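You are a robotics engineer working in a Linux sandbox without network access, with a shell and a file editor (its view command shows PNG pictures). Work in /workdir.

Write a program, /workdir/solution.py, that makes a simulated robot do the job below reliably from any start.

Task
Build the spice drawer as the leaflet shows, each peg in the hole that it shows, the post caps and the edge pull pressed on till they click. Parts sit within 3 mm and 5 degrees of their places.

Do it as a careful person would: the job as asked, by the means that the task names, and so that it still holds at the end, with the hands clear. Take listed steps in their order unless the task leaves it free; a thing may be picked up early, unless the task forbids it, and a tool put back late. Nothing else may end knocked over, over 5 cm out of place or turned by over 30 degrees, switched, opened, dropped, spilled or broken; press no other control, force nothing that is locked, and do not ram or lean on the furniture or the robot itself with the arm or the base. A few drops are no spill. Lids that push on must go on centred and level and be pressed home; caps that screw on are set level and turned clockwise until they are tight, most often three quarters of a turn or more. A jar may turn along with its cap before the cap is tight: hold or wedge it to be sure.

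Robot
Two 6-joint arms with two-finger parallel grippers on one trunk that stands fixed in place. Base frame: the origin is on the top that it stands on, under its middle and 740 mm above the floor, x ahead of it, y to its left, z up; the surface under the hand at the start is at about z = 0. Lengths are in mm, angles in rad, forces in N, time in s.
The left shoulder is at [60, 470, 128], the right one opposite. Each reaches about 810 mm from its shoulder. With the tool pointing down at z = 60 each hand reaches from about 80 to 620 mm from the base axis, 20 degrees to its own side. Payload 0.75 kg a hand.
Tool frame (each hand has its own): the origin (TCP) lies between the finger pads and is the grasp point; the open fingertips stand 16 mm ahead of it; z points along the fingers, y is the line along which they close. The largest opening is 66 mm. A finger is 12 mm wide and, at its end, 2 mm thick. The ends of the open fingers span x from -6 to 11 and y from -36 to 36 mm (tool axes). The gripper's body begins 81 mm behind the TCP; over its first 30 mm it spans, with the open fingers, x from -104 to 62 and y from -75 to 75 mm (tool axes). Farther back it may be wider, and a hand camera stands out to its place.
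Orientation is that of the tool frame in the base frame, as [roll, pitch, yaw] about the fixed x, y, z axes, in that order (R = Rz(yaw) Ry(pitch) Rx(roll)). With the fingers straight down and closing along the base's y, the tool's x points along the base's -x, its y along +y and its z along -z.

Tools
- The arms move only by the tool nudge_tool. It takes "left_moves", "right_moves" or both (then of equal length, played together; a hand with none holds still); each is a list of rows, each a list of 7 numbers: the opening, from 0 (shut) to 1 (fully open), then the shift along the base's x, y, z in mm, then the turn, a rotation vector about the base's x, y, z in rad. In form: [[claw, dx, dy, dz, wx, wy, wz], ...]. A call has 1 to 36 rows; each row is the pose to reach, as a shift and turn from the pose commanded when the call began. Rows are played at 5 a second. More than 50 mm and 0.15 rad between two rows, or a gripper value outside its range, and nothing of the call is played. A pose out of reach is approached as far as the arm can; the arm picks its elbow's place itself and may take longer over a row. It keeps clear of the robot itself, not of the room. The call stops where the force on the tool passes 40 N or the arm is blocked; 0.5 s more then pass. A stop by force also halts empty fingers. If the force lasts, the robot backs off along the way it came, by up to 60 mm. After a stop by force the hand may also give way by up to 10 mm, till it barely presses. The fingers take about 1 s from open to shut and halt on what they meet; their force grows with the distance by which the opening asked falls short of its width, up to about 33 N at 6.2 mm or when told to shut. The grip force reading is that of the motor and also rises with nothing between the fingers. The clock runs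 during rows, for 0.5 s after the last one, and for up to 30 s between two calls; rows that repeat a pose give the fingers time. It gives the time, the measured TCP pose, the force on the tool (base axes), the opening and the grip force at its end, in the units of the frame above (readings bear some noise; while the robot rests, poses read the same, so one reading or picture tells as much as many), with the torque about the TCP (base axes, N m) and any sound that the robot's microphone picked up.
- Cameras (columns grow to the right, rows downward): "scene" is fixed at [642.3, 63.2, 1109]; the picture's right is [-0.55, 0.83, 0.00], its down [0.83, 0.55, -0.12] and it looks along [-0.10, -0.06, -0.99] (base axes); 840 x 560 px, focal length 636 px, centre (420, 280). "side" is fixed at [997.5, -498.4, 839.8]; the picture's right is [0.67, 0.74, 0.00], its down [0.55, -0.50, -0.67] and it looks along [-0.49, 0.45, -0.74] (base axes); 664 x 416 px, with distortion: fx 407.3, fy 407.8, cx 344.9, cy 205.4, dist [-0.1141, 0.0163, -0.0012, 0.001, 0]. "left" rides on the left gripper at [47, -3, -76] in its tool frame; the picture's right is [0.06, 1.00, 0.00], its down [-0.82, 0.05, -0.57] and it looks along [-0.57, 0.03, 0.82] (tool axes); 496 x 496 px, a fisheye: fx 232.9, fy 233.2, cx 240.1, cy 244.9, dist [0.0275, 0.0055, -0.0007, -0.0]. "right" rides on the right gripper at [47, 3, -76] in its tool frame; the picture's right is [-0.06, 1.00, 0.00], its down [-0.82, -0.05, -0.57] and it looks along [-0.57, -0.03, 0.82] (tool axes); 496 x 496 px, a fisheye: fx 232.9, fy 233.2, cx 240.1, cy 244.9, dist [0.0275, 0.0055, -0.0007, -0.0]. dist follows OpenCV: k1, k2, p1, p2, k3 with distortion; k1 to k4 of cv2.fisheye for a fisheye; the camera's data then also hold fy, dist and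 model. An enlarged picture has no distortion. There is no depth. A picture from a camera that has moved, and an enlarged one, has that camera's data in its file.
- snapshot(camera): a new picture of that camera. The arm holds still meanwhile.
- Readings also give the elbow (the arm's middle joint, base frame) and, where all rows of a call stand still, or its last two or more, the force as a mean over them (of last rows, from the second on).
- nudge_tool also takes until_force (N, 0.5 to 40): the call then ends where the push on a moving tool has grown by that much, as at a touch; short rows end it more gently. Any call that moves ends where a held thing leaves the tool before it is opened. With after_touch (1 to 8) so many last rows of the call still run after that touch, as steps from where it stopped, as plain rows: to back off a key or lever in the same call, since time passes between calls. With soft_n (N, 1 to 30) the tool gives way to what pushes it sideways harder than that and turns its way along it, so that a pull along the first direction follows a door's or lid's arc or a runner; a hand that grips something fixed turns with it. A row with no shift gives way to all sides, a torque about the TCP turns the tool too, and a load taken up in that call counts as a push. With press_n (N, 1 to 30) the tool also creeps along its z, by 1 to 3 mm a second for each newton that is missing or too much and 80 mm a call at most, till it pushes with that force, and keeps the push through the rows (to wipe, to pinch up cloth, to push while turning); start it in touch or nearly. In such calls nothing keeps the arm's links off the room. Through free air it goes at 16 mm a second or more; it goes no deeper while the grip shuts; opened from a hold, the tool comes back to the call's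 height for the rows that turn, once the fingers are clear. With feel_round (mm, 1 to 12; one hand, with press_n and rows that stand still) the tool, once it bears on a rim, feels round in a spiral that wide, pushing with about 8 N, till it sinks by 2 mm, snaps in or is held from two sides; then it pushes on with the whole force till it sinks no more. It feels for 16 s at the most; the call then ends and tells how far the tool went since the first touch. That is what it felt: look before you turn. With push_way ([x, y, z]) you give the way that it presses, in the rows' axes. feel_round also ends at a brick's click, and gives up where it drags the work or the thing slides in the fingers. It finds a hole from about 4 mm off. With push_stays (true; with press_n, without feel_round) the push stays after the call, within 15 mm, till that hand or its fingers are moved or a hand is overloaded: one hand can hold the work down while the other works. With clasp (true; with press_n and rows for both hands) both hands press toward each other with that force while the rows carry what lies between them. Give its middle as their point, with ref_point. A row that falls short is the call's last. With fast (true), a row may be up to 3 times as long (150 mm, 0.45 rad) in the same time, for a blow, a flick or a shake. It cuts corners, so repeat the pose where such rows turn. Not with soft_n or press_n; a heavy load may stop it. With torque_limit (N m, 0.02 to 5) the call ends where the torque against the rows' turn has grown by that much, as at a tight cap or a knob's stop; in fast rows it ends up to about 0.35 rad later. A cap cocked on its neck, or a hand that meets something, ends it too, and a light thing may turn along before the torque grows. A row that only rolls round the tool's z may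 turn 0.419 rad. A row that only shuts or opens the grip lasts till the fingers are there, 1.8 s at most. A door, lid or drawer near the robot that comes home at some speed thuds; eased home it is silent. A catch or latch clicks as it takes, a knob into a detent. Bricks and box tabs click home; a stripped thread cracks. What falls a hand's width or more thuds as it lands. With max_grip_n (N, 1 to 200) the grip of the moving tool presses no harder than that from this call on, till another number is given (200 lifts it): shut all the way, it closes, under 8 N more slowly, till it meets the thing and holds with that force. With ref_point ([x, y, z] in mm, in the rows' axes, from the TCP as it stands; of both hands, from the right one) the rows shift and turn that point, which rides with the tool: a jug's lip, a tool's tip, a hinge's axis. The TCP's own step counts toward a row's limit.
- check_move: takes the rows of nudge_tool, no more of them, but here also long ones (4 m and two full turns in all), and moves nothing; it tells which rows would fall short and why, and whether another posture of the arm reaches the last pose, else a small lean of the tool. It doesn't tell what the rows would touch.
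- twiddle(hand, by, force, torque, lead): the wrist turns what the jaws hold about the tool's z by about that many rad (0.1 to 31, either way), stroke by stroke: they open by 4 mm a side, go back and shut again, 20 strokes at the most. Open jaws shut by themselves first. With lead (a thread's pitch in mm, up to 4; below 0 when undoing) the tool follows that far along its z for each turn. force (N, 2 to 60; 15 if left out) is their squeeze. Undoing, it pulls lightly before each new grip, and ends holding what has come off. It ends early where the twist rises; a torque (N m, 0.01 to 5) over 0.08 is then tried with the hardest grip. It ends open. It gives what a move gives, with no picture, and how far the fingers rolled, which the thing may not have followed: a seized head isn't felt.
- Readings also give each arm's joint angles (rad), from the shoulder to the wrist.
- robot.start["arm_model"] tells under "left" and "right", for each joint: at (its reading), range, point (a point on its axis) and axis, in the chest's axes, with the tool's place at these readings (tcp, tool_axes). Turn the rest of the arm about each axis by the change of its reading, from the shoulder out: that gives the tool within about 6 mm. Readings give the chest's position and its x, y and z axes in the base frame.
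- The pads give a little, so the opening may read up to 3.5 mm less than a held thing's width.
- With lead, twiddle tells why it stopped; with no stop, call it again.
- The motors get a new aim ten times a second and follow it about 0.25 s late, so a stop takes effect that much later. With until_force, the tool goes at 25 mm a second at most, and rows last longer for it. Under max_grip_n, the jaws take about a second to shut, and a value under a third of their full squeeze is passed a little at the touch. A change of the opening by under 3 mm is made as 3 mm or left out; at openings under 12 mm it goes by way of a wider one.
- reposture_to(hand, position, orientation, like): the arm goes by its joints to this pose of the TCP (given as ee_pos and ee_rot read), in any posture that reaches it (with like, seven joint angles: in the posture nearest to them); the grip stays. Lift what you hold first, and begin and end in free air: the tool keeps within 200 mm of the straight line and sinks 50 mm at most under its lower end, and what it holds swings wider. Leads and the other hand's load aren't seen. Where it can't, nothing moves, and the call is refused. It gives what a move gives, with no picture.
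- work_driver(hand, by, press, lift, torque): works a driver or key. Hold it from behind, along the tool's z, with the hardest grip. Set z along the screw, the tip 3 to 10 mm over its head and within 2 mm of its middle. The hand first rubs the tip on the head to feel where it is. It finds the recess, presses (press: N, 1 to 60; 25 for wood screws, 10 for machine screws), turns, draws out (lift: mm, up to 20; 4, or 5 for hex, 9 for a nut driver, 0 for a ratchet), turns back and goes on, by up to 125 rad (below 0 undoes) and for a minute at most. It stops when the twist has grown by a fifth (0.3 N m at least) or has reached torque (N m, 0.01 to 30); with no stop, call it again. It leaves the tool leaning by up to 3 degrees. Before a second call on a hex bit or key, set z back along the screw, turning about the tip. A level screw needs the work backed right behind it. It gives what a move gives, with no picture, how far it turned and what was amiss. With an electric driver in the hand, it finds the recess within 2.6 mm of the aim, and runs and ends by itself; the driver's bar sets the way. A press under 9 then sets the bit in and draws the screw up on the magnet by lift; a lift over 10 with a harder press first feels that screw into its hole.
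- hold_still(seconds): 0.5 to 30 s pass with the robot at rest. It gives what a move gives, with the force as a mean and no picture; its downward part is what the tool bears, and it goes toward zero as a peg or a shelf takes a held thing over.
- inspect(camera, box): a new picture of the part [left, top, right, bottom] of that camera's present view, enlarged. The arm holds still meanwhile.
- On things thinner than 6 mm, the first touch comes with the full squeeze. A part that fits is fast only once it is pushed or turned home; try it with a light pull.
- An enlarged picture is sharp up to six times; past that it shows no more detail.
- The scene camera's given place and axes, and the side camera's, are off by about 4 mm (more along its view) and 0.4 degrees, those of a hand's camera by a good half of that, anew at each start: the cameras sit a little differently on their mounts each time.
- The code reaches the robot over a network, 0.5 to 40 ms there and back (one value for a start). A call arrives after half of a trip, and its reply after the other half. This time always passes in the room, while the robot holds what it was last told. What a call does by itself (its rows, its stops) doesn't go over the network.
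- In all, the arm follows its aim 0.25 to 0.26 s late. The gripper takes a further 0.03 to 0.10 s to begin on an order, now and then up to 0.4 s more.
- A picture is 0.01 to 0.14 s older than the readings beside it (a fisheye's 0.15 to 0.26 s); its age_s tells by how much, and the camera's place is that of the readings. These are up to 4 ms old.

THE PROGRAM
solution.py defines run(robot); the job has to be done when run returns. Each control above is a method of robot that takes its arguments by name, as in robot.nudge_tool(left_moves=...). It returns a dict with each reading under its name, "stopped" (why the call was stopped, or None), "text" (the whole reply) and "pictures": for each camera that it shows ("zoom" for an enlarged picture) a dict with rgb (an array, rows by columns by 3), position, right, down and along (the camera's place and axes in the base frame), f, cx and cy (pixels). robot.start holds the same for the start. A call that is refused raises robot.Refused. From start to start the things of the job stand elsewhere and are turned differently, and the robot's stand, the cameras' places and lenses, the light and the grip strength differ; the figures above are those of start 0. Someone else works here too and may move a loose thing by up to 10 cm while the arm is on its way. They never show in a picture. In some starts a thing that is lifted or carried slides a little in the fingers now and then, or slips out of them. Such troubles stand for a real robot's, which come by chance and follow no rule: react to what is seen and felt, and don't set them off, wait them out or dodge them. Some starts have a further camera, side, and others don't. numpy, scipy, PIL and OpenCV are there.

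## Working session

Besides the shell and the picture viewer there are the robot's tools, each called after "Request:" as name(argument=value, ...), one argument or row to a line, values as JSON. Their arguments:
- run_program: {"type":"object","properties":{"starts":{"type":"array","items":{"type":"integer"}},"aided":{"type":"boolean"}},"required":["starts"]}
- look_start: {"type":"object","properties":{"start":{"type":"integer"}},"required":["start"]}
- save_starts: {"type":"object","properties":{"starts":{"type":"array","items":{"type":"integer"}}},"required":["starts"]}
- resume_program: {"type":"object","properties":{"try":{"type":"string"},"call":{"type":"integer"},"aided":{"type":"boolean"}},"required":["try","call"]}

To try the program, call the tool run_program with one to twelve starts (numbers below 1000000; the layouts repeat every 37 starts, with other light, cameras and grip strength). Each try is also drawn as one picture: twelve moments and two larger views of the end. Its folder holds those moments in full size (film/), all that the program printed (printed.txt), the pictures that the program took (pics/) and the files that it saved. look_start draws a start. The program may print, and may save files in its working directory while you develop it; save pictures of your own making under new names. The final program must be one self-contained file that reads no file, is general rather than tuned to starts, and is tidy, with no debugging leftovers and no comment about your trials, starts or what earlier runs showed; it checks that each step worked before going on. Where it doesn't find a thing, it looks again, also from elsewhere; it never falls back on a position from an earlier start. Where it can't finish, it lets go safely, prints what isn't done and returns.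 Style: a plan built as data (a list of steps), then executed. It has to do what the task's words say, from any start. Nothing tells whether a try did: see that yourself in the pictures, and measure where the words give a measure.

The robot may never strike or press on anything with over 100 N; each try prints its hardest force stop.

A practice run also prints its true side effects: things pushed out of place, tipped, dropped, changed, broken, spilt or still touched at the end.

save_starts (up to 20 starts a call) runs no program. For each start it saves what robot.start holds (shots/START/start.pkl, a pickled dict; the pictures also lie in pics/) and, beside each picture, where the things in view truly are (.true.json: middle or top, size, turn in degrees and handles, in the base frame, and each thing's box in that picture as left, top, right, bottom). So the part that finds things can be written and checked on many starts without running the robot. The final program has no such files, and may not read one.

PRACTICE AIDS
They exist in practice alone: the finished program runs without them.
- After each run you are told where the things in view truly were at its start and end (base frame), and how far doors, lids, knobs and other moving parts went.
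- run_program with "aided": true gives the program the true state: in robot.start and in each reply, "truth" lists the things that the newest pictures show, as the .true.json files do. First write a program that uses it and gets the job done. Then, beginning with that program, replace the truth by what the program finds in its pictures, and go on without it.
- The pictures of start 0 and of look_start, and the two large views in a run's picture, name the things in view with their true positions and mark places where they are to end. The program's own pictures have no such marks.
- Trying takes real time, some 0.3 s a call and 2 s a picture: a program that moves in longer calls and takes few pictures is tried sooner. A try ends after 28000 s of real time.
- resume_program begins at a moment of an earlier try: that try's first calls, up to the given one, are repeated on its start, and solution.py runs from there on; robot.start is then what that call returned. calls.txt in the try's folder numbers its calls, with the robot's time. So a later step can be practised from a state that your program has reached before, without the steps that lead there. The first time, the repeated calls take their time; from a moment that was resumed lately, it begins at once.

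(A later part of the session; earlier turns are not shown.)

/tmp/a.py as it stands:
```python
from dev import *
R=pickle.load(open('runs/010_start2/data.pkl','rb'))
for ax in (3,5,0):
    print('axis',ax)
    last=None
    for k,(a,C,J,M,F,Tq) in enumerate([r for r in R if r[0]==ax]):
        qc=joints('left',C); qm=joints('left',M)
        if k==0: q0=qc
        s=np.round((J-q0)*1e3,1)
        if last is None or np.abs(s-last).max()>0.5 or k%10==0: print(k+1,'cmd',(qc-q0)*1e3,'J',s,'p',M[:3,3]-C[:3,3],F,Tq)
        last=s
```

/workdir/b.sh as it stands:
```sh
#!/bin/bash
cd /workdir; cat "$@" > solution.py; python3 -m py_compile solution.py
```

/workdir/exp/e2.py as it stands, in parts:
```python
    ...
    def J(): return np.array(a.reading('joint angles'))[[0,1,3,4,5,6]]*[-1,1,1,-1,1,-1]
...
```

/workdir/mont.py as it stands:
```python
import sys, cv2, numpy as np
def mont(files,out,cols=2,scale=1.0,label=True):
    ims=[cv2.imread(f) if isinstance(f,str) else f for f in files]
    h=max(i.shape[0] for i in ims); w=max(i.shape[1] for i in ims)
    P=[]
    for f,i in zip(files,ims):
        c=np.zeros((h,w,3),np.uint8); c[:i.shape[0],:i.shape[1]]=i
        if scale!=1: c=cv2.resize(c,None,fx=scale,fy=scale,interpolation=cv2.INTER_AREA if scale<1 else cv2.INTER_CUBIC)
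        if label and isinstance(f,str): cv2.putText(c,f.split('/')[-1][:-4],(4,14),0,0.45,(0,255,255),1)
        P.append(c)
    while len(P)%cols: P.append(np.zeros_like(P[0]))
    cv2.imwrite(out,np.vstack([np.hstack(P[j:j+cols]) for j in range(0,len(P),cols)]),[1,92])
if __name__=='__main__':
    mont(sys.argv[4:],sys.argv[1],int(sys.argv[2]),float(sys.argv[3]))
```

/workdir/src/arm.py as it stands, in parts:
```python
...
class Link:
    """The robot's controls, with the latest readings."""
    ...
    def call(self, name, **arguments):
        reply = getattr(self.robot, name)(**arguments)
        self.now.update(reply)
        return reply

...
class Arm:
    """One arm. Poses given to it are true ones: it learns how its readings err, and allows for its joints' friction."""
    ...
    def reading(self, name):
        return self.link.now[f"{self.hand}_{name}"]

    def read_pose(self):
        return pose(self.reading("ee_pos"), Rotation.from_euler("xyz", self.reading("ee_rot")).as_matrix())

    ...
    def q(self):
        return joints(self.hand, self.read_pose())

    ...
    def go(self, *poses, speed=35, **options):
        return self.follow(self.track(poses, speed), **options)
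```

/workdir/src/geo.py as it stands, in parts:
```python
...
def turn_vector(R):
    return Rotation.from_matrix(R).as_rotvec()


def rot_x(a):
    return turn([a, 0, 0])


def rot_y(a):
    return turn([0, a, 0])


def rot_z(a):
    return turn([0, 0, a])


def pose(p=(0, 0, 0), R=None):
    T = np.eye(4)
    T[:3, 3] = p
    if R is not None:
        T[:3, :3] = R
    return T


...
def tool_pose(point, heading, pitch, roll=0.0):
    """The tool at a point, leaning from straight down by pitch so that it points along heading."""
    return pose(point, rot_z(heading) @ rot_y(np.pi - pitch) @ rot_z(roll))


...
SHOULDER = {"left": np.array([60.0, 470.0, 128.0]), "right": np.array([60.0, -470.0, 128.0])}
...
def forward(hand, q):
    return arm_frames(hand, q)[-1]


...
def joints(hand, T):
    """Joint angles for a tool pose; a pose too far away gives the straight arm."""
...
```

```bash
cd /workdir && echo $PYTHONPATH; cat > py <<'E'
#!/bin/bash
cd /workdir; PYTHONPATH=/workdir:$PYTHONPATH exec python3 "$@"
E
chmod +x py; ./py /tmp/a.py
```

```text
axis 3
1 cmd [0. 0. 0. 0. 0. 0.] J [-0.  22.4  5.1 -6.3 -1.5  6.1] p [ -0.8  -0.1 -15.7] [2.4, -2.2, 0.8] [0.04, 0.01, -0.01]
2 cmd [-0.23  0.22 -0.71  1.62  1.08 -1.1 ] J [-0.  22.4  7.1  1.7 -1.5  6.1] p [ -0.4   0.8 -16.3] [1.7, -1.5, 0.7] [-0.03, 0.0, 0.01]
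4 cmd [-0.68  0.67 -2.14  4.84  3.24 -3.27] J [-0.  22.4  7.1  3.7  2.5  5.1] p [ -0.7   1.2 -16.9] [-0.1, 1.1, -0.1] [-0.03, -0.02, -0.01]
11 cmd [ -2.27   2.26  -7.17  15.93  10.83 -10.7 ] J [-0.  21.4  7.1 15.7  9.5 -0.9] p [ -1.1   2.9 -17.6] [1.4, -0.3, -0.1] [-0.03, -0.05, -0.05]
12 cmd [ -2.5    2.49  -7.89  17.49  11.92 -11.73] J [-0.  21.4  7.1 15.7 11.5 -0.9] p [ -1.3   3.  -17.8] [0.1, 0.0, -0.4] [-0.02, -0.05, 0.0]
17 cmd [ -3.64   3.65 -11.5   25.23  17.38 -16.84] J [-0.  21.4  5.1 15.7 23.5 -0.9] p [ -2.5   3.5 -19. ] [-3.1, 1.9, -0.9] [-0.07, -0.01, -0.02]
18 cmd [ -3.87   3.89 -12.22  26.76  18.47 -17.84] J [-0.  21.4  5.1 15.7 23.5 -1.9] p [ -2.5   3.5 -18.8] [-2.3, 3.1, -1.1] [-0.03, -0.03, -0.05]
19 cmd [ -4.09   4.12 -12.95  28.28  19.57 -18.84] J [-0.  22.4  5.1 15.7 23.5 -1.9] p [ -2.4   3.4 -18.6] [-2.6, 2.1, -0.4] [0.0, -0.06, 0.0]
21 cmd [ -4.55   4.59 -14.4   31.32  21.76 -20.82] J [-0.  21.4  3.1 15.7 23.5 -1.9] p [ -2.4   3.2 -18.4] [-1.2, -0.2, -0.8] [-0.01, -0.01, -0.02]
22 cmd [ -4.78   4.83 -15.12  32.83  22.86 -21.8 ] J [ -2.   21.4   3.1  45.7  26.5 -28.9] p [ -1.    5.4 -19.1] [-1.7, 2.4, -0.8] [-0.01, -0.04, 0.01]
24 cmd [ -5.23   5.31 -16.58  35.83  25.06 -23.75] J [ -2.   22.4  -1.9  45.7  30.5 -28.9] p [ -0.7   4.8 -17.2] [-2.3, 2.2, -0.9] [-0.03, 0.0, -0.04]
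25 cmd [ -5.46   5.55 -17.31  37.33  26.16 -24.72] J [ -2.   22.4  -1.9  45.7  30.5 -29.9] p [ -0.7   4.7 -17.1] [-0.9, 1.5, 0.5] [0.06, 0.02, -0.04]
28 cmd [ -6.15   6.27 -19.5   41.78  29.47 -27.58] J [ -2.   22.4  -3.9  47.7  30.5 -29.9] p [ -0.8   4.4 -16.8] [-0.4, 1.4, -0.5] [0.01, 0.0, -0.03]
29 cmd [ -6.38   6.51 -20.23  43.26  30.57 -28.53] J [ -3.   22.4  -3.9  47.7  30.5 -29.9] p [ -0.8   4.3 -16.7] [-0.6, 1.7, -0.7] [0.02, 0.03, -0.06]
31 cmd [ -6.83   7.   -21.7   46.19  32.79 -30.4 ] J [ -3.   22.4  -3.9  36.7  38.5 -21.9] p [ -2.6   4.2 -17.6] [-4.1, 2.3, -0.5] [-0.01, -0.03, 0.04]
32 cmd [ -7.06   7.24 -22.43  47.65  33.89 -31.33] J [ -3.   22.4  -3.9  52.7  40.5 -28.9] p [ -1.6   5.1 -17.8] [-1.5, 1.4, -1.0] [-0.02, -0.06, -0.01]
33 cmd [ -7.29   7.49 -23.16  49.11  35.   -32.25] J [ -3.   22.4  -5.9  52.7  40.5 -29.9] p [ -1.5   5.1 -17.7] [-1.5, 2.3, -1.6] [-0.02, -0.03, 0.02]
36 cmd [ -7.98   8.23 -25.37  53.44  38.33 -34.99] J [ -3.   22.4  -6.9  54.7  42.5 -29.9] p [ -1.6   5.  -17.5] [-2.3, 2.8, -0.2] [0.02, -0.02, -0.01]
39 cmd [ -8.67   8.97 -27.58  57.74  41.67 -37.69] J [ -3.   22.4  -6.9  54.7  42.5 -31.9] p [ -1.6   4.9 -16.9] [-2.5, 2.0, -0.7] [0.04, -0.01, -0.04]
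40 cmd [ -8.9    9.22 -28.32  59.16  42.78 -38.58] J [ -3.   22.4  -8.9  54.7  42.5 -31.9] p [ -1.6   4.8 -16.7] [-2.1, 2.3, -0.2] [0.01, 0.01, 0.0]
axis 5
1 cmd [0. 0. 0. 0. 0. 0.] J [ 5.1 22.7 -0.7 -3.4 12.8  9.5] p [  1.3   2.8 -15.7] [1.8, -1.6, 1.0] [0.02, 0.07, -0.03]
3 cmd [-0.59 -0.09  0.14  3.52 -0.37 -4.87] J [ 5.1 22.7  0.3 -3.4 10.8  9.5] p [  1.1   2.8 -15.8] [2.1, -0.5, 1.2] [0.06, 0.03, 0.0]
5 cmd [-1.18 -0.17  0.28  7.05 -0.73 -9.75] J [  4.1  22.7   2.3  12.6   3.8 -13.5] p [  1.5   2.9 -16.4] [2.5, -1.6, 1.0] [0.02, 0.04, -0.04]
6 cmd [ -1.47  -0.21   0.35   8.81  -0.9  -12.19] J [  4.1  22.7   6.3  12.6   1.8 -13.5] p [  1.    3.2 -17.3] [2.1, -2.1, 0.5] [0.03, 0.02, 0.01]
7 cmd [ -1.76  -0.25   0.42  10.58  -1.08 -14.63] J [  4.1  22.7   6.3  12.6  -0.2 -13.5] p [  1.2   3.  -17.1] [3.0, -2.1, 0.2] [0.02, 0.08, -0.02]
8 cmd [ -2.06  -0.29   0.48  12.35  -1.25 -17.07] J [  2.1  22.7   7.3  12.6  -0.2 -13.5] p [  1.1   3.  -17.2] [1.7, -0.8, 0.4] [-0.04, 0.0, -0.03]
9 cmd [ -2.35  -0.33   0.55  14.12  -1.41 -19.52] J [  2.1  22.7   7.3  14.6  -0.2 -13.5] p [  1.    3.1 -17.2] [-0.3, 0.0, 0.0] [-0.03, -0.05, 0.0]
11 cmd [ -2.94  -0.41   0.67  17.67  -1.74 -24.41] J [  2.1  22.7   7.3  14.6  -0.2 -13.5] p [  0.9   3.  -17.2] [-0.1, -0.6, -0.9] [0.01, -0.03, -0.02]
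15 cmd [ -4.12  -0.56   0.91  24.77  -2.37 -34.22] J [  0.1  22.7   7.3  29.6   5.8 -37.5] p [  0.5   3.9 -18. ] [-0.1, -0.2, -0.7] [-0.03, -0.03, -0.01]
19 cmd [ -5.29  -0.69   1.14  31.9   -2.95 -44.04] J [  0.1  21.7   7.3  29.6   5.8 -37.5] p [  0.3   3.7 -17.8] [0.9, -0.2, -0.2] [-0.02, -0.06, -0.02]
20 cmd [ -5.59  -0.72   1.19  33.68  -3.09 -46.5 ] J [  0.1  21.7   7.3  31.6   3.8 -41.5] p [  0.6   3.8 -17.7] [3.0, -0.6, 0.0] [0.06, 0.08, -0.01]
21 cmd [ -5.88  -0.76   1.24  35.47  -3.22 -48.96] J [  0.1  21.7   7.3  31.6   3.8 -41.5] p [  0.5   3.8 -17.7] [1.1, -1.3, 0.3] [0.05, 0.05, -0.05]
26 cmd [ -7.35  -0.91   1.49  44.41  -3.87 -61.28] J [ -2.9  21.7   7.3  50.6   1.8 -63.5] p [  0.6   3.7 -17.5] [1.7, -1.6, 0.2] [0.02, 0.04, -0.03]
27 cmd [ -7.65  -0.94   1.54  46.2   -3.99 -63.75] J [ -2.9  21.7   9.3  50.6   1.8 -63.5] p [  0.6   3.7 -17.6] [1.3, -1.7, 0.8] [0.02, 0.03, -0.03]
28 cmd [ -7.94  -0.96   1.58  48.    -4.11 -66.22] J [ -4.9  21.7   9.3  52.6   1.8 -67.5] p [  0.3   3.2 -17.5] [0.5, 0.0, -0.4] [0.02, 0.05, -0.03]
29 cmd [ -8.24  -0.99   1.63  49.79  -4.22 -68.69] J [ -4.9  21.7   9.3  54.6   1.8 -69.5] p [  0.1   3.1 -17.4] [1.2, 0.0, 0.8] [0.04, 0.06, -0.01]
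30 cmd [ -8.53  -1.02   1.67  51.59  -4.33 -71.16] J [ -4.9  21.7   9.3  54.6   1.8 -70.5] p [ -0.2   2.7 -17.4] [0.5, -0.2, 0.1] [0.02, 0.02, -0.04]
31 cmd [ -8.83  -1.04   1.71  53.38  -4.44 -73.63] J [ -6.9  21.7   9.3  54.6   1.8 -70.5] p [ -0.4   2.5 -17.2] [0.3, 0.1, -0.3] [0.01, -0.03, 0.01]
32 cmd [ -9.12  -1.07   1.75  55.18  -4.55 -76.1 ] J [ -6.9  21.7   7.3  54.6   1.8 -70.5] p [ -0.4   2.5 -17.1] [-1.1, 0.3, 1.1] [0.03, -0.02, -0.01]
36 cmd [-10.3   -1.16   1.91  62.37  -4.96 -86.  ] J [ -6.9  21.7   9.3  69.6  -3.2 -89.5] p [  1.2   3.4 -16.7] [1.7, -0.9, 0.6] [0.06, 0.05, 0.01]
axis 0
1 cmd [0. 0. 0. 0. 0. 0.] J [-5.5 21.1 10.2  7.6  3.2 -3.4] p [ -3.8  -0.3 -17.5] [0.8, -0.3, -0.3] [0.03, 0.06, 0.01]
3 cmd [ 0.54  1.04 -1.71 -0.59  0.73  0.85] J [-5.5 19.1 10.2  7.6  3.2 -3.4] p [ -4.1  -0.2 -17.4] [0.8, -0.8, 1.1] [0.01, 0.05, 0.02]
8 cmd [ 1.9   3.65 -6.   -2.07  2.58  2.98] J [-5.5 19.1 10.2  7.6  3.2 -2.4] p [ -4.9   0.1 -17.3] [-2.6, 1.4, 0.3] [0.05, 0.03, 0.03]
9 cmd [ 2.17  4.17 -6.86 -2.36  2.95  3.4 ] J [-2.5 21.1 10.2  3.6  5.2 -0.4] p [ -4.4   0.7 -17.3] [-1.9, 0.4, -1.1] [-0.05, -0.05, 0.03]
11 cmd [ 2.72  5.22 -8.59 -2.94  3.69  4.24] J [-2.5 21.1  8.2  3.6  5.2 -0.4] p [ -4.5   0.8 -17.1] [-1.6, 1.2, 0.4] [-0.06, -0.07, 0.01]
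13 cmd [  3.26   6.26 -10.32  -3.52   4.43   5.08] J [-2.5 21.1  8.2  2.6  5.2  1.6] p [ -4.7   0.7 -16.9] [-2.2, 1.3, 0.3] [-0.04, 0.01, -0.01]
14 cmd [  3.53   6.79 -11.18  -3.81   4.8    5.5 ] J [-2.5 21.1  8.2  2.6  5.2  3.6] p [ -4.7   1.1 -16.3] [-4.6, 2.5, 0.0] [-0.03, -0.01, 0.03]
15 cmd [  3.8    7.31 -12.05  -4.1    5.18   5.91] J [-2.5 21.1  7.2  2.6  5.2  3.6] p [ -4.7   1.  -16.2] [-2.6, 2.1, -0.6] [-0.01, 0.0, -0.02]
16 cmd [  4.07   7.84 -12.91  -4.39   5.55   6.33] J [-0.5 21.1  7.2  2.6  5.2  3.6] p [ -4.8   1.  -16.1] [-3.4, 2.6, -0.6] [-0.01, -0.03, 0.02]
19 cmd [  4.88   9.41 -15.52  -5.25   6.67   7.57] J [-0.5 21.1  5.2  2.6  5.2  3.6] p [ -5.    0.7 -16. ] [-3.1, 1.8, 0.1] [-0.03, -0.05, 0.01]
21 cmd [  5.42  10.47 -17.26  -5.82   7.42   8.39] J [-0.5 21.1  5.2  2.6  5.2  3.6] p [ -5.2   0.6 -15.8] [-3.0, 0.8, 0.1] [-0.01, -0.05, 0.02]
23 cmd [  5.95  11.52 -19.    -6.39   8.17   9.21] J [ 1.5 21.1  3.2 -1.4  6.2  6.6] p [ -4.8   1.7 -15.7] [-2.7, 2.1, -0.2] [-0.01, -0.08, 0.01]
24 cmd [  6.22  12.05 -19.87  -6.67   8.55   9.62] J [ 3.5 21.1  3.2 -1.4  6.2  6.6] p [ -4.9   2.  -15.7] [-3.2, 2.4, 0.1] [-0.04, -0.05, 0.02]
25 cmd [  6.49  12.58 -20.75  -6.95   8.93  10.03] J [ 3.5 22.1  3.2 -1.4 10.2  6.6] p [ -5.3   2.1 -15.9] [-3.1, 2.6, -1.4] [-0.05, -0.02, 0.02]
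26 cmd [  6.76  13.11 -21.62  -7.23   9.31  10.44] J [ 3.5 22.1  3.2 -1.4 10.2  8.6] p [ -5.4   2.1 -15.8] [-1.9, 1.4, 0.1] [0.03, 0.02, -0.04]
27 cmd [  7.03  13.64 -22.5   -7.51   9.68  10.85] J [ 3.5 22.1  1.2 -1.4 10.2  6.6] p [ -5.3   2.  -15.3] [-3.9, 2.6, -0.6] [-0.01, 0.01, -0.01]
28 cmd [  7.3   14.17 -23.37  -7.79  10.06  11.25] J [ 3.5 22.1  0.2 -1.4 10.2  8.6] p [ -5.4   1.9 -15.2] [-3.0, 1.2, -0.3] [-0.02, 0.0, 0.04]
29 cmd [  7.56  14.7  -24.25  -8.07  10.44  11.66] J [ 3.5 22.1 -1.8 -1.4 12.2  6.6] p [ -5.2   1.3 -14.3] [-4.6, 2.1, 0.0] [-0.03, -0.06, 0.02]
30 cmd [  7.83  15.23 -25.13  -8.35  10.82  12.06] J [ 3.5 22.1 -3.8 -3.4 12.2  8.6] p [ -5.3   1.3 -14.2] [-2.3, 1.8, -0.3] [0.03, 0.04, 0.02]
31 cmd [  8.1   15.76 -26.01  -8.63  11.2   12.46] J [ 3.5 22.1 -3.8 -3.4 12.2  8.6] p [ -5.4   1.3 -14.1] [-1.3, 1.9, 0.5] [0.05, 0.04, 0.01]
32 cmd [  8.37  16.29 -26.88  -8.9   11.58  12.86] J [ 3.5 22.1 -3.8 -3.4 12.2  9.6] p [ -5.5   1.3 -14.1] [-3.2, 1.9, 0.9] [0.01, 0.02, 0.0]
33 cmd [  8.63  16.82 -27.76  -9.18  11.97  13.27] J [ 3.5 26.1 -6.8 -3.4 12.2  9.6] p [ -5.    1.  -14.6] [-3.6, 2.8, -0.5] [-0.05, -0.01, 0.0]
34 cmd [  8.9   17.35 -28.65  -9.46  12.35  13.67] J [ 3.5 26.1 -8.8 -3.4 13.2  8.6] p [ -4.8   1.  -14.3] [-4.0, 2.7, -0.7] [-0.05, -0.06, 0.03]
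35 cmd [  9.17  17.88 -29.53  -9.73  12.73  14.07] J [ 4.5 26.1 -8.8 -3.4 13.2  9.6] p [ -5.    1.1 -14.6] [-2.9, 2.1, -0.7] [0.0, 0.01, 0.01]
36 cmd [  9.43  18.41 -30.41 -10.01  13.11  14.46] J [  4.5  28.1 -12.8  -3.4  15.2   9.6] p [ -4.8   1.2 -14.4] [-3.9, 2.6, -1.6] [-0.03, -0.03, 0.04]
37 cmd [  9.7   18.95 -31.29 -10.28  13.5   14.86] J [  4.5  28.1 -12.8  -3.4  17.2   9.6] p [ -4.9   1.1 -14.3] [-2.5, 2.4, -0.6] [-0.07, -0.02, 0.02]
39 cmd [ 10.23  20.01 -33.06 -10.82  14.26  15.66] J [  4.5  28.1 -13.8  -3.4  17.2   9.6] p [ -5.1   1.1 -13.6] [-3.9, 2.5, 0.2] [-0.01, -0.05, 0.0]
```

```bash
cd /workdir && cat > /tmp/a.py <<'E'
from dev import *
R=pickle.load(open('runs/010_start2/data.pkl','rb'))
C=np.array([r[1] for r in R]); J=np.array([r[2] for r in R]); ax=np.array([r[0] for r in R]); M=np.array([r[3] for r in R])
def resid(Rq,lag=0):
    qc=np.array([joints('left',pose(c[:3,3],r)) for c,r in zip(C,Rq)])
    out=[]
    for a in (3,4,5):
        j=J[ax==a][:,3:]; c=qc[ax==a][:,3:]
        d=(j[lag:]-c[:len(c)-lag])[2:]; out.append(d-d.mean(0))
    return np.sqrt((np.vstack(out)**2).mean(0))*1e3
print('none',resid(C[:,:3,:3]))
import itertools
frames={'tool':np.eye(3),'y+':rot_y(np.pi/2),'y-':rot_y(-np.pi/2),'x+':rot_x(np.pi/2),'z+':rot_z(np.pi/2),'xpi':rot_x(np.pi),'y-xpi':rot_y(-np.pi/2)@rot_x(np.pi)}
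res=[]
for n,F in frames.items():
  for rep in ('xyz','XYZ','rotvec','zyz','quat'):
    for step in (0.01,0.02,0.005,np.pi/180,np.pi/360):
      r=Rotation.from_matrix(C[:,:3,:3]@F)
      if rep=='rotvec': q=Rotation.from_rotvec(np.round(r.as_rotvec()/step)*step)
      elif rep=='quat': q=Rotation.from_quat(np.round(r.as_quat()/step)*step)
      else: q=Rotation.from_euler(rep,np.round(r.as_euler(rep)/step)*step)
      for lag in (0,1):
        e=resid(q.as_matrix()@F.T,lag); res.append((np.linalg.norm(e),n,rep,step,lag,e))
res.sort(key=lambda x:x[0])
for r in res[:8]: print(r)
E
./py /tmp/a.py 2>&1 | grep -v Warn
```

```text
none [6.06 3.15 6.51]
(np.float64(9.763300276141585), 'x+', 'zyz', 0.005, 1, array([6.37, 3.55, 6.49]))
(np.float64(9.919567963558475), 'tool', 'rotvec', 0.005, 1, array([6.48, 3.3 , 6.74]))
(np.float64(9.946156935004034), 'xpi', 'rotvec', 0.005, 1, array([6.35, 3.68, 6.71]))
(np.float64(9.958544545890174), 'y-xpi', 'rotvec', 0.005, 1, array([6.36, 3.34, 6.9 ]))
(np.float64(9.997687484587248), 'y-xpi', 'rotvec', 0.005, 0, array([6.38, 3.4 , 6.91]))
(np.float64(10.026078935394061), 'y+', 'rotvec', 0.005, 1, array([6.21, 4.13, 6.7 ]))
(np.float64(10.040164976303995), 'y-xpi', 'XYZ', 0.005, 0, array([6.56, 3.61, 6.69]))
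(np.float64(10.044417256772816), 'y+', 'XYZ', 0.005, 1, array([6.46, 3.83, 6.67]))
```

```bash
cd /workdir && cat > /tmp/a.py <<'E'
from dev import *
import itertools
R=pickle.load(open('runs/010_start2/data.pkl','rb'))
C=np.array([r[1] for r in R]); J=np.array([r[2] for r in R]); ax=np.array([r[0] for r in R]); M=np.array([r[3] for r in R])
# measured orientation, with the big joints taken at their commanded values
QC=np.array([joints('left',c) for c in C])
O=np.array([turn_vector(forward('left',np.r_[qc[:3],j[3:]])[:3,:3]@C[0,:3,:3].T) for qc,j in zip(QC,J)])
frames={'tool':np.eye(3),'y+':rot_y(np.pi/2),'x+':rot_x(np.pi/2)}
for a in (3,4,5):
  s=ax==a; res=[]
  o=O[s]; c=Rotation.from_matrix(C[s,:3,:3]@C[0,:3,:3].T).as_rotvec()
  print(a,'none',((o-c)[2:]).std(0)*1e3)
  for n,F in frames.items():
   for rep in ('xyz','XYZ','rotvec','quat'):
    for step in (0.01,0.02) if rep!='quat' else (0.01,0.005):
      r=Rotation.from_matrix(C[s,:3,:3]@F)
      v=r.as_rotvec() if rep=='rotvec' else r.as_quat() if rep=='quat' else r.as_euler(rep)
      ph=np.array(list(itertools.product(np.arange(8)/8,repeat=v.shape[1])))
      vv=((np.round(v[None]/step+ph[:,None])-ph[:,None])*step).reshape(-1,v.shape[1])
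      q=Rotation.from_rotvec(vv) if rep=='rotvec' else Rotation.from_quat(vv) if rep=='quat' else Rotation.from_euler(rep,vv)
      e=Rotation.from_matrix(q.as_matrix()@F.T@C[0,:3,:3].T).as_rotvec().reshape(len(ph),-1,3)
      for lag in (0,1):
        d=(o[None,lag:]-e[:,:40-lag])[:,2:].std(1)*1e3; i=np.linalg.norm(d,axis=1).argmin()
        res.append((round(np.linalg.norm(d[i]),2),n,rep,step,lag,ph[i],d[i]))
  res.sort(key=lambda x:x[0])
  for r in res[:5]: print(r)
import matplotlib
E
./py /tmp/a.py 2>&1 | grep -v Warn
```

```text
3 none [3.34 3.19 3.52]
(np.float64(4.71), 'y+', 'quat', 0.005, 0, array([0.38, 0.  , 0.62, 0.  ]), array([2.58, 2.85, 2.72]))
(np.float64(4.78), 'tool', 'quat', 0.005, 0, array([0.38, 0.75, 0.25, 0.  ]), array([2.7 , 2.93, 2.64]))
(np.float64(4.84), 'y+', 'quat', 0.005, 1, array([0.38, 0.  , 0.88, 0.  ]), array([2.84, 2.35, 3.13]))
(np.float64(5.03), 'tool', 'rotvec', 0.01, 1, array([0.62, 0.25, 0.62]), array([3.05, 2.44, 3.16]))
(np.float64(5.08), 'tool', 'quat', 0.005, 1, array([0.5 , 0.75, 0.38, 0.  ]), array([3.12, 2.57, 3.09]))
4 none [2.05 2.93 2.61]
(np.float64(4.23), 'tool', 'quat', 0.005, 1, array([0.12, 0.5 , 0.12, 0.88]), array([2.38, 3.05, 1.7 ]))
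(np.float64(4.41), 'tool', 'rotvec', 0.01, 1, array([0.12, 0.25, 0.38]), array([2.  , 3.24, 2.23]))
(np.float64(4.51), 'x+', 'rotvec', 0.01, 1, array([0.12, 0.38, 0.25]), array([2.16, 3.17, 2.37]))
(np.float64(4.53), 'x+', 'rotvec', 0.01, 0, array([0.12, 0.38, 0.25]), array([2.33, 3.22, 2.18]))
(np.float64(4.62), 'y+', 'XYZ', 0.01, 1, array([0.5 , 0.62, 0.62]), array([2.25, 2.57, 3.11]))
5 none [1.49 2.77 3.45]
(np.float64(3.71), 'x+', 'XYZ', 0.01, 0, array([0.5 , 0.  , 0.75]), array([1.49, 2.77, 1.96]))
(np.float64(4.01), 'x+', 'xyz', 0.01, 1, array([0.5, 0.5, 0. ]), array([1.41, 2.72, 2.59]))
(np.float64(4.01), 'x+', 'XYZ', 0.01, 1, array([0.12, 0.12, 0.75]), array([1.41, 2.72, 2.59]))
(np.float64(4.06), 'x+', 'xyz', 0.01, 0, array([0.62, 0.5 , 0.88]), array([1.49, 2.77, 2.57]))
(np.float64(4.13), 'tool', 'xyz', 0.01, 1, array([0.25, 0.25, 0.  ]), array([1.4 , 2.81, 2.69]))
Traceback (most recent call last):
  File "/tmp/a.py", line 27, in <module>
    import matplotlib
ModuleNotFoundError: No module named 'matplotlib'
```

```bash
cd /workdir && cat > /tmp/a.py <<'E'
from dev import *
R=pickle.load(open('runs/010_start2/data.pkl','rb'))
C=np.array([r[1] for r in R]); J=np.array([r[2] for r in R]); ax=np.array([r[0] for r in R]); M=np.array([r[3] for r in R])
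QC=np.array([joints('left',c) for c in C])
print(QC[0])
np.set_printoptions(precision=1)
for a in (3,4,5):
  s=np.where(ax==a)[0]; last=None; print(a)
  for k,i in enumerate(s):
    Rm=forward('left',np.r_[QC[i,:3],J[i,3:]])[:3,:3]
    o=turn_vector(Rm@C[0,:3,:3].T)*1e3
    if last is None or np.abs(o-last).max()>2.5:
      print(k+1,'base',o,'tool',C[0,:3,:3].T@o,'euler',Rotation.from_matrix(Rm).as_euler('xyz')*1e3,'cmd',Rotation.from_matrix(C[i,:3,:3]).as_euler('xyz')*1e3,'quat',Rotation.from_matrix(Rm).as_quat()*1e3)
    last=o
E
./py /tmp/a.py 2>&1 | grep -v Warn; head -20 runs/010_start2/calls.txt
```

```text
[-0.71  0.46  1.37 -0.13  0.53  0.18]
3
1 base [-2.5 -0.3 -2.5] tool [ 2.9 -2.1  0.7] euler [-3140.4   781.3  2339.9] cmd [3140.6  779.3 2340.9] quat [ 361.   851.3 -149.1  350.4]
2 base [ 3.  -5.7 -4.8] tool [-1.  -1.8  7.8] euler [3131.9  781.1 2329.9] cmd [3139.6  778.6 2340.2] quat [ 363.4  850.3 -146.2  351.5]
4 base [ 5.8 -4.1 -5.6] tool [-1.   1.3  8.9] euler [3130.8  777.9 2328.4] cmd [3137.7  777.1 2338.8] quat [ 364.1  850.7 -145.4  350.3]
11 base [13.8 -5.8 -6.8] tool [-5.   5.9 14.5] euler [3121.4  773.3 2320.6] cmd [3130.9  772.1 2334.1] quat [ 366.1  850.7 -141.9  349.5]
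17 base [20.6  2.8 -9.8] tool [-1.9 16.7 15.7] euler [3123.6  762.4 2319.3] cmd [3125.1  767.7 2330.1] quat [ 367.9  852.2 -141.   344.4]
22 base [29.3 -1.9  1.6] tool [-16.6  19.7  14.2] euler [3110.6  759.4 2321.6] cmd [3120.4  764.1 2326.8] quat [ 364.9  854.  -134.5  345.6]
24 base [31.2  0.4  0.8] tool [-15.8  22.6  14.5] euler [3111.2  756.4 2321.2] cmd [3118.5  762.6 2325.5] quat [ 365.4  854.4 -134.3  344.2]
31 base [30.8  6.2 -4.4] tool [-9.  26.4 15.2] euler [3117.4  752.7 2320.3] cmd [3111.9  757.5 2320.9] quat [ 367.1  854.4 -136.4  341.4]
32 base [40.1  0.6 -3.5] tool [-17.1  29.2  21.9] euler [3103.1  749.7 2311.4] cmd [3110.9  756.8 2320.3] quat [ 368.8  854.2 -131.2  342.2]
4
1 base [4.5 6.6 4.4] tool [-1.9  7.9 -4.3] euler [-3140.3   771.4  2346.9] cmd [-3140.6   779.3  2342.3] quat [ 358.8  854.2 -146.1  346.7]
5 base [ 1.4  8.1 -0.6] tool [ 3.9  6.7 -3. ] euler [-3135.8   772.6  2345.1] cmd [-3136.6   776.5  2345.1] quat [ 360.3  853.4 -148.6  346.2]
12 base [-0.8 11.5 -0.5] tool [ 6.7  7.4 -5.8] euler [-3130.2   771.8  2349. ] cmd [-3129.6   771.6  2350. ] quat [ 359.6  853.8 -150.1  345.2]
15 base [-0.1 17.2 -3.9] tool [11.6 12.  -5.9] euler [-3125.3   767.3  2349.1] cmd [-3126.6   769.5  2352.1] quat [ 360.7  854.2 -151.4  342.4]
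19 base [ 4.  24.3 -2.6] tool [12.3 19.8 -8.5] euler [-3122.3   759.4  2352.4] cmd [-3122.7   766.7  2354.8] quat [ 360.3  856.  -150.8  338.7]
30 base [-2.9 35.6 -5.7] tool [ 23.7  22.7 -15.3] euler [-3104.5   756.3  2361.6] cmd [-3111.9   758.9  2362.2] quat [ 359.6  856.8 -156.3  334.9]
35 base [-2.  38.3 -3.1] tool [ 22.7  25.3 -18.1] euler [-3102.9   753.7  2365.3] cmd [-3107.1   755.3  2365.5] quat [ 358.4  857.8 -155.9  333.7]
5
1 base [ 9.   7.3 -6.5] tool [ 3.8 11.5  5.3] euler [3139.2  767.8 2333.5] cmd [-3141.6   780.   2342.6] quat [ 364.1  852.7 -146.2  344.8]
5 base [4.  1.9 5.7] tool [-5.1  4.2 -3.1] euler [3138.6  775.1 2345.2] cmd [3141.6  780.  2346.6] quat [ 358.5  853.6 -145.3  348.9]
15 base [ 6.   4.8 15.3] tool [-11.3   7.7 -10.4] euler [3139.5  771.6 2355.5] cmd [-3141.6   780.   2356.6] quat [ 354.5  856.  -143.2  348. ]
26 base [ 6.   1.4 25.6] tool [-20.2   5.3 -16. ] euler [3136.1  774.1 2363.3] cmd [3141.6  780.  2367.6] quat [ 350.4  857.2 -140.9  350.2]
36 base [ 3.5 -1.7 36.5] tool [-28.3   1.4 -23.4] euler [3135.5  778.  2373.8] cmd [3141.6  780.  2377.6] quat [ 345.5  858.4 -139.4  352.7]
1 3.6 s nudge_tool
2 7.3 s nudge_tool
3 8.1 s reposture_to
4 8.8 s nudge_tool
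5 9.6 s nudge_tool
6 10.3 s nudge_tool
7 11.0 s nudge_tool
8 11.8 s nudge_tool
9 12.5 s nudge_tool
10 13.2 s nudge_tool
11 14.0 s nudge_tool
12 14.7 s nudge_tool
13 15.4 s nudge_tool
14 16.2 s nudge_tool
15 16.9 s nudge_tool
16 17.6 s nudge_tool
17 18.4 s nudge_tool
18 19.1 s nudge_tool
19 19.8 s nudge_tool
20 20.6 s nudge_tool
```

```bash
cd /workdir && cat > exp/e3.py <<'E'
import pickle
def run(robot):
    L=Link(robot); A={h:Arm(L,h) for h in SHOULDER}
    A['right'].go(tool_pose((300,-400,250),0,0.2)); a=A['left']
    T=tool_pose((400,250,180),-.6,.35); a.go(T)
    def J(): return np.array(a.reading('joint angles'))[[0,1,3,4,5,6]]*[-1,1,1,-1,1,-1]
    e0=np.round(Rotation.from_matrix(T[:3,:3]).as_euler('xyz'),2); e0[0]=3.10
    def P(v): return pose(v[:3],Rotation.from_euler('xyz',v[3:]).as_matrix())
    v0=np.r_[400,250,180,e0]; R=[]
    L.call('reposture_to',hand='left',position=v0[:3].tolist(),orientation=v0[3:].tolist()); C=P(v0)
    dq=np.array([.03,.04,-.04,.05,.05,.05])
    for ax in (3,4,5,0,2):
        for k in range(24):
            v=v0.copy(); v[ax]+=k*(.001 if ax>2 else .125)+(.0003 if ax>2 else 0.03)
            G=P(v); q=joints('left',G)
            Ts=[forward('left',q+dq*s) for s in (.5,1,1,.5,.2,0,0)]
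            L.call('nudge_tool',left_moves=[[1.0]+(B[:3,3]-C[:3,3]).tolist()+turn_vector(B[:3,:3]@C[:3,:3].T).tolist() for B in Ts]); C=G
            R.append((ax,v,G,J(),a.read_pose(),a.reading('wrist_force'),a.reading('torque')))
    pickle.dump(R,open('data.pkl','wb'))
E
./b.sh src/geo.py src/cam.py src/arm.py exp/e3.py
```

```text
(no output)
```

Request:
run_program(
  starts=[2],
)

```text
start 2: the program ran to its end; ended at 239 s after 123 calls; force stops 0; side effects: none; picture: runs/011_start2/film.png
truly, at the start (base frame, mm): drawer bottom middle [504.0, 0.0, 11.0], turned 94.0 degrees; corner post middle [410.0, 194.0, 52.0], turned 90.0 degrees; corner post middle [410.0, 248.0, 52.0], turned 90.0 degrees; corner post middle [410.0, 302.0, 52.0], turned 90.0 degrees; corner post middle [410.0, 356.0, 52.0], turned 90.0 degrees; jar peg middle [666.0, 59.0, 34.0], turned -40.0 degrees; jar peg middle [480.0, 248.0, 41.0], turned 90.0 degrees; jar peg middle [480.0, 302.0, 41.0], turned 90.0 degrees; jar peg middle [258.0, 272.0, 34.0], turned -9.0 degrees; short divider middle [625.0, -410.0, 36.0], turned 90.0 degrees; short divider middle [625.0, -260.0, 36.0], turned 90.0 degrees; long divider middle [572.0, -335.0, 36.0], turned 90.0 degrees; plain side panel middle [525.0, -335.0, 44.0], turned 90.0 degrees; ribbed side panel middle [477.0, -335.0, 44.0], turned 90.0 degrees; back panel middle [427.0, -335.0, 44.0], turned 90.0 degrees; oak front panel middle [372.0, -335.0, 44.0], turned 90.0 degrees
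truly, at the end (base frame, mm): drawer bottom middle [504.0, 0.0, 11.0], turned 94.0 degrees; corner post middle [410.0, 194.0, 52.0], turned 90.0 degrees; corner post middle [410.0, 248.0, 52.0], turned 90.0 degrees; corner post middle [410.0, 302.0, 52.0], turned 90.0 degrees; corner post middle [410.0, 356.0, 52.0], turned 90.0 degrees; jar peg middle [666.0, 59.0, 34.0], turned -40.0 degrees; jar peg middle [480.0, 248.0, 41.0], turned 90.0 degrees; jar peg middle [480.0, 302.0, 41.0], turned 90.0 degrees; jar peg middle [258.0, 272.0, 34.0], turned -9.0 degrees; short divider middle [625.0, -410.0, 36.0], turned 90.0 degrees; short divider middle [625.0, -260.0, 36.0], turned 90.0 degrees; long divider middle [572.0, -335.0, 36.0], turned 90.0 degrees; plain side panel middle [525.0, -335.0, 44.0], turned 90.0 degrees; ribbed side panel middle [477.0, -335.0, 44.0], turned 90.0 degrees; back panel middle [427.0, -335.0, 44.0], turned 90.0 degrees; oak front panel middle [372.0, -335.0, 44.0], turned 90.0 degrees
```

```bash
cd /workdir && cat > /tmp/a.py <<'E'
from dev import *
R=pickle.load(open('runs/011_start2/data.pkl','rb'))
np.set_printoptions(precision=1)
print(R[0][1],joints('left',R[0][2]))
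q0=joints('left',R[0][2])
for ax in (3,4,5,0,2):
  r=[x for x in R if x[0]==ax]
  Js=np.array([x[3]-q0 for x in r])*1e3
  print('ax',ax,'cmd end',(joints('left',r[-1][2])-q0)*1e3)
  for j in range(6): print(' ',' '.join('%4.0f'%v for v in Js[:,j]))
E
./py /tmp/a.py 2>&1 | grep -v Warn
```

```text
[400.  250.  180.    3.1   0.3   2.5] [-0.6 -0.1  1.8  0.   1.  -0. ]
ax 3 cmd end [ 13.6  -0.   -0.4 -32.7   0.   30.3]
     5    7    3    5    5   12    5    5    5   12   10   12   10    7   14   14   15   12   19   15   17   17   17   15
    24   23   19   24   19   21   23   21   21   26   21   24   24   23   24   23   24   23   23   26   23   24   24   28
    -5    3    3   -4    2    2   -2    5    0   -4    0    2   -2   -2   -2   -4    2   -2    0   -2    2    0    2   -5
    -0   -1   -1   -0   -0   -8   -5   -3   -7  -10   -7  -17  -14  -12  -21  -19  -22  -21  -22  -17  -28  -21  -24  -26
    10    1    6   11    8    3   11    1    8    4    8    4   10    8   11    8    1   13    6    6    6   10    8   10
     9    7    4    9   11   18    9    9    9   14   16   18   19   18   28   23   28   25   33   25   32   35   33   30
ax 4 cmd end [ -0.1 -12.8  20.2   1.1 -30.7  -1.9]
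     3    3    1    5    1    3    5    5    1    0    5    5    3    5    0    5    7    3    0    3    1    1    1    1
    19   24   24   21   23   23   21   16   19   21   21   19   19   17   14   14   14   10   12   12   12   16   12   14
     3   -5    0    3    3    2    3   12    2    0    5    9   10    9   16   16   16   16   17   19   19   16   16   19
     7    4    6    6    4    4    2    4    6    9    4    6    2    4    9    4    2    7    6    4    9   13    9    4
     6   13    8    6   -1    1    3   -8    1    4   -4  -10  -13  -10  -15  -13  -18  -13  -20  -22  -22  -20  -18  -25
     4    4    4    6    0    6    6    6    2   -3    2    6    2    6    0    2    6    2   -5    4    0    0    0    4
ax 5 cmd end [ -4.9   0.7  -0.7  11.7   1.5 -32.7]
     3    0    0    0    3    0    0    1    1    0    0    1   -2    3    0    0   -2    1    1   -2   -7   -4   -2   -2
    19   23   23   21   21   19   21   23   19   21   21   24   23   24   24   26   23   23   16   24   23   17   21   19
     3    2    0    3    2   -2    2    2    7    5    2    0    3   -2    0   -2    0   -4    9    3   -2    3    0    3
     7    9   11    7    7   13    7   11    7    9   13    7   14    9   11   14   13   11   13   21   16   18   18   16
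     4    6    6   10    8   17    4    6    1    1    8    8    3   11    6    8    6   15    6    4   10    8   15   10
    -1   -3   -7   -1   -1  -10   -3   -7  -14   -7  -19  -12  -19  -17  -17  -21  -24  -19  -19  -26  -33  -31  -28  -29
ax 0 cmd end [ 4.6  7.7 -8.9 -1.5  1.   5.2]
     0    1    5    0    3    1    5    5    3    1    0    5    0    1    3    5    7   10    1    5    1    7   10    8
    26   23   24   26   23   24   28   24   26   21   24   26   24   30   31   31   28   26   26   30   28   31   35   28
    -5   -2   -2   -4    0    0   -7    0   -4    2   -2   -2   -4  -11  -12   -9   -5   -4    2   -9   -5   -9  -16   -5
     7    9    6   11    2    6    6    2    6    6    6    7   14    7    7    2    4    2    4    6    7    9    4    2
    13    8   11    6    6    6   10    4   10    3    4   10   11   13   10   11   11    8    1   11   10   10   17    6
     0   -3    0   -1    2    4    4    6    4   -3   -5    6   -5    0   -1    6    6   11    0    2    0    4   11    7
ax 2 cmd end [-0.2 -2.  -7.6  0.2  9.6  0.1]
     5    5    3    1    0   -2    3    3    5    3    1   -2    1    1    0    0    0    0    3    0   -2    3   -2    1
    19   23   21   19   23   21   21   19   19   19   21   21   23   23   21   19   19   21   23   23   23   23   23   24
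     5   -2    3    3    2    0    0    2    2    0    2   -2   -2   -2   -5   -2   -4   -5   -7   -4   -5   -2   -7  -11
     6    6    4    4   11    7    4    6    7    6    9   14    4    9    6    9    9    4    7    9   13    4   13    6
     3   13    8    6    6    6   11   10    8   13    8   13    8    8   10   17   15   13   15   13   17    8   13   20
     2    6    2    2   -3   -3    2   -1    0    0    0   -8    4    0   -3   -5   -7   -3   -1   -5   -8    6   -3    2
```

```bash
cd /workdir && cat > exp/e4.py <<'E'
import pickle
def run(robot):
    L=Link(robot); A={h:Arm(L,h) for h in SHOULDER}
    A['right'].go(tool_pose((300,-400,250),0,0.2)); a=A['left']
    T=tool_pose((520,60,130),-.8,.6); a.go(tool_pose((450,200,220),-.6,.6),T)
    def J(): return np.array(a.reading('joint angles'))[[0,1,3,4,5,6]]*[-1,1,1,-1,1,-1]
    R=[]
    def rec(tag):
        p=robot.inspect(camera='left',box=[190,330,290,430])['pictures']['zoom']
        R.append((tag,J(),a.read_pose(),p))
    rec('0')
    for k in range(24):
        L.call('nudge_tool',left_moves=[[1.0,0,0,0,0,0,.001]]); rec('z')
    for k in range(12):
        L.call('nudge_tool',left_moves=[[1.0,0,s*10,s*20,0,0,s*.05] for s in (1,1,.8,.6,.4,.3,.2,.1,0,0)]); rec('rep')
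    for k in range(12):
        L.call('nudge_tool',left_moves=[[1.0,0,0,0,0,0,0]]*3); rec('still')
    pickle.dump(R,open('data.pkl','wb'))
E
./b.sh src/geo.py src/cam.py src/arm.py exp/e4.py
```

```text
(no output)
```

Request:
run_program(
  starts=[2],
)

```text
start 2: the program ran to its end; ended at 71 s after 99 calls; force stops 0; side effects: none; picture: runs/012_start2/film.png
truly, at the start (base frame, mm): drawer bottom middle [504.0, 0.0, 11.0], turned 94.0 degrees; corner post middle [410.0, 194.0, 52.0], turned 90.0 degrees; corner post middle [410.0, 248.0, 52.0], turned 90.0 degrees; corner post middle [410.0, 302.0, 52.0], turned 90.0 degrees; corner post middle [410.0, 356.0, 52.0], turned 90.0 degrees; jar peg middle [666.0, 59.0, 34.0], turned -40.0 degrees; jar peg middle [480.0, 248.0, 41.0], turned 90.0 degrees; jar peg middle [480.0, 302.0, 41.0], turned 90.0 degrees; jar peg middle [258.0, 272.0, 34.0], turned -9.0 degrees; short divider middle [625.0, -410.0, 36.0], turned 90.0 degrees; short divider middle [625.0, -260.0, 36.0], turned 90.0 degrees; long divider middle [572.0, -335.0, 36.0], turned 90.0 degrees; plain side panel middle [525.0, -335.0, 44.0], turned 90.0 degrees; ribbed side panel middle [477.0, -335.0, 44.0], turned 90.0 degrees; back panel middle [427.0, -335.0, 44.0], turned 90.0 degrees; oak front panel middle [372.0, -335.0, 44.0], turned 90.0 degrees
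truly, at the end (base frame, mm): drawer bottom middle [504.0, 0.0, 11.0], turned 94.0 degrees; corner post middle [410.0, 194.0, 52.0], turned 90.0 degrees; corner post middle [410.0, 248.0, 52.0], turned 90.0 degrees; corner post middle [410.0, 302.0, 52.0], turned 90.0 degrees; corner post middle [410.0, 356.0, 52.0], turned 90.0 degrees; jar peg middle [666.0, 59.0, 34.0], turned -40.0 degrees; jar peg middle [480.0, 248.0, 41.0], turned 90.0 degrees; jar peg middle [480.0, 302.0, 41.0], turned 90.0 degrees; jar peg middle [258.0, 272.0, 34.0], turned -9.0 degrees; short divider middle [625.0, -410.0, 36.0], turned 90.0 degrees; short divider middle [625.0, -260.0, 36.0], turned 90.0 degrees; long divider middle [572.0, -335.0, 36.0], turned 90.0 degrees; plain side panel middle [525.0, -335.0, 44.0], turned 90.0 degrees; ribbed side panel middle [477.0, -335.0, 44.0], turned 90.0 degrees; back panel middle [427.0, -335.0, 44.0], turned 90.0 degrees; oak front panel middle [372.0, -335.0, 44.0], turned 90.0 degrees
```

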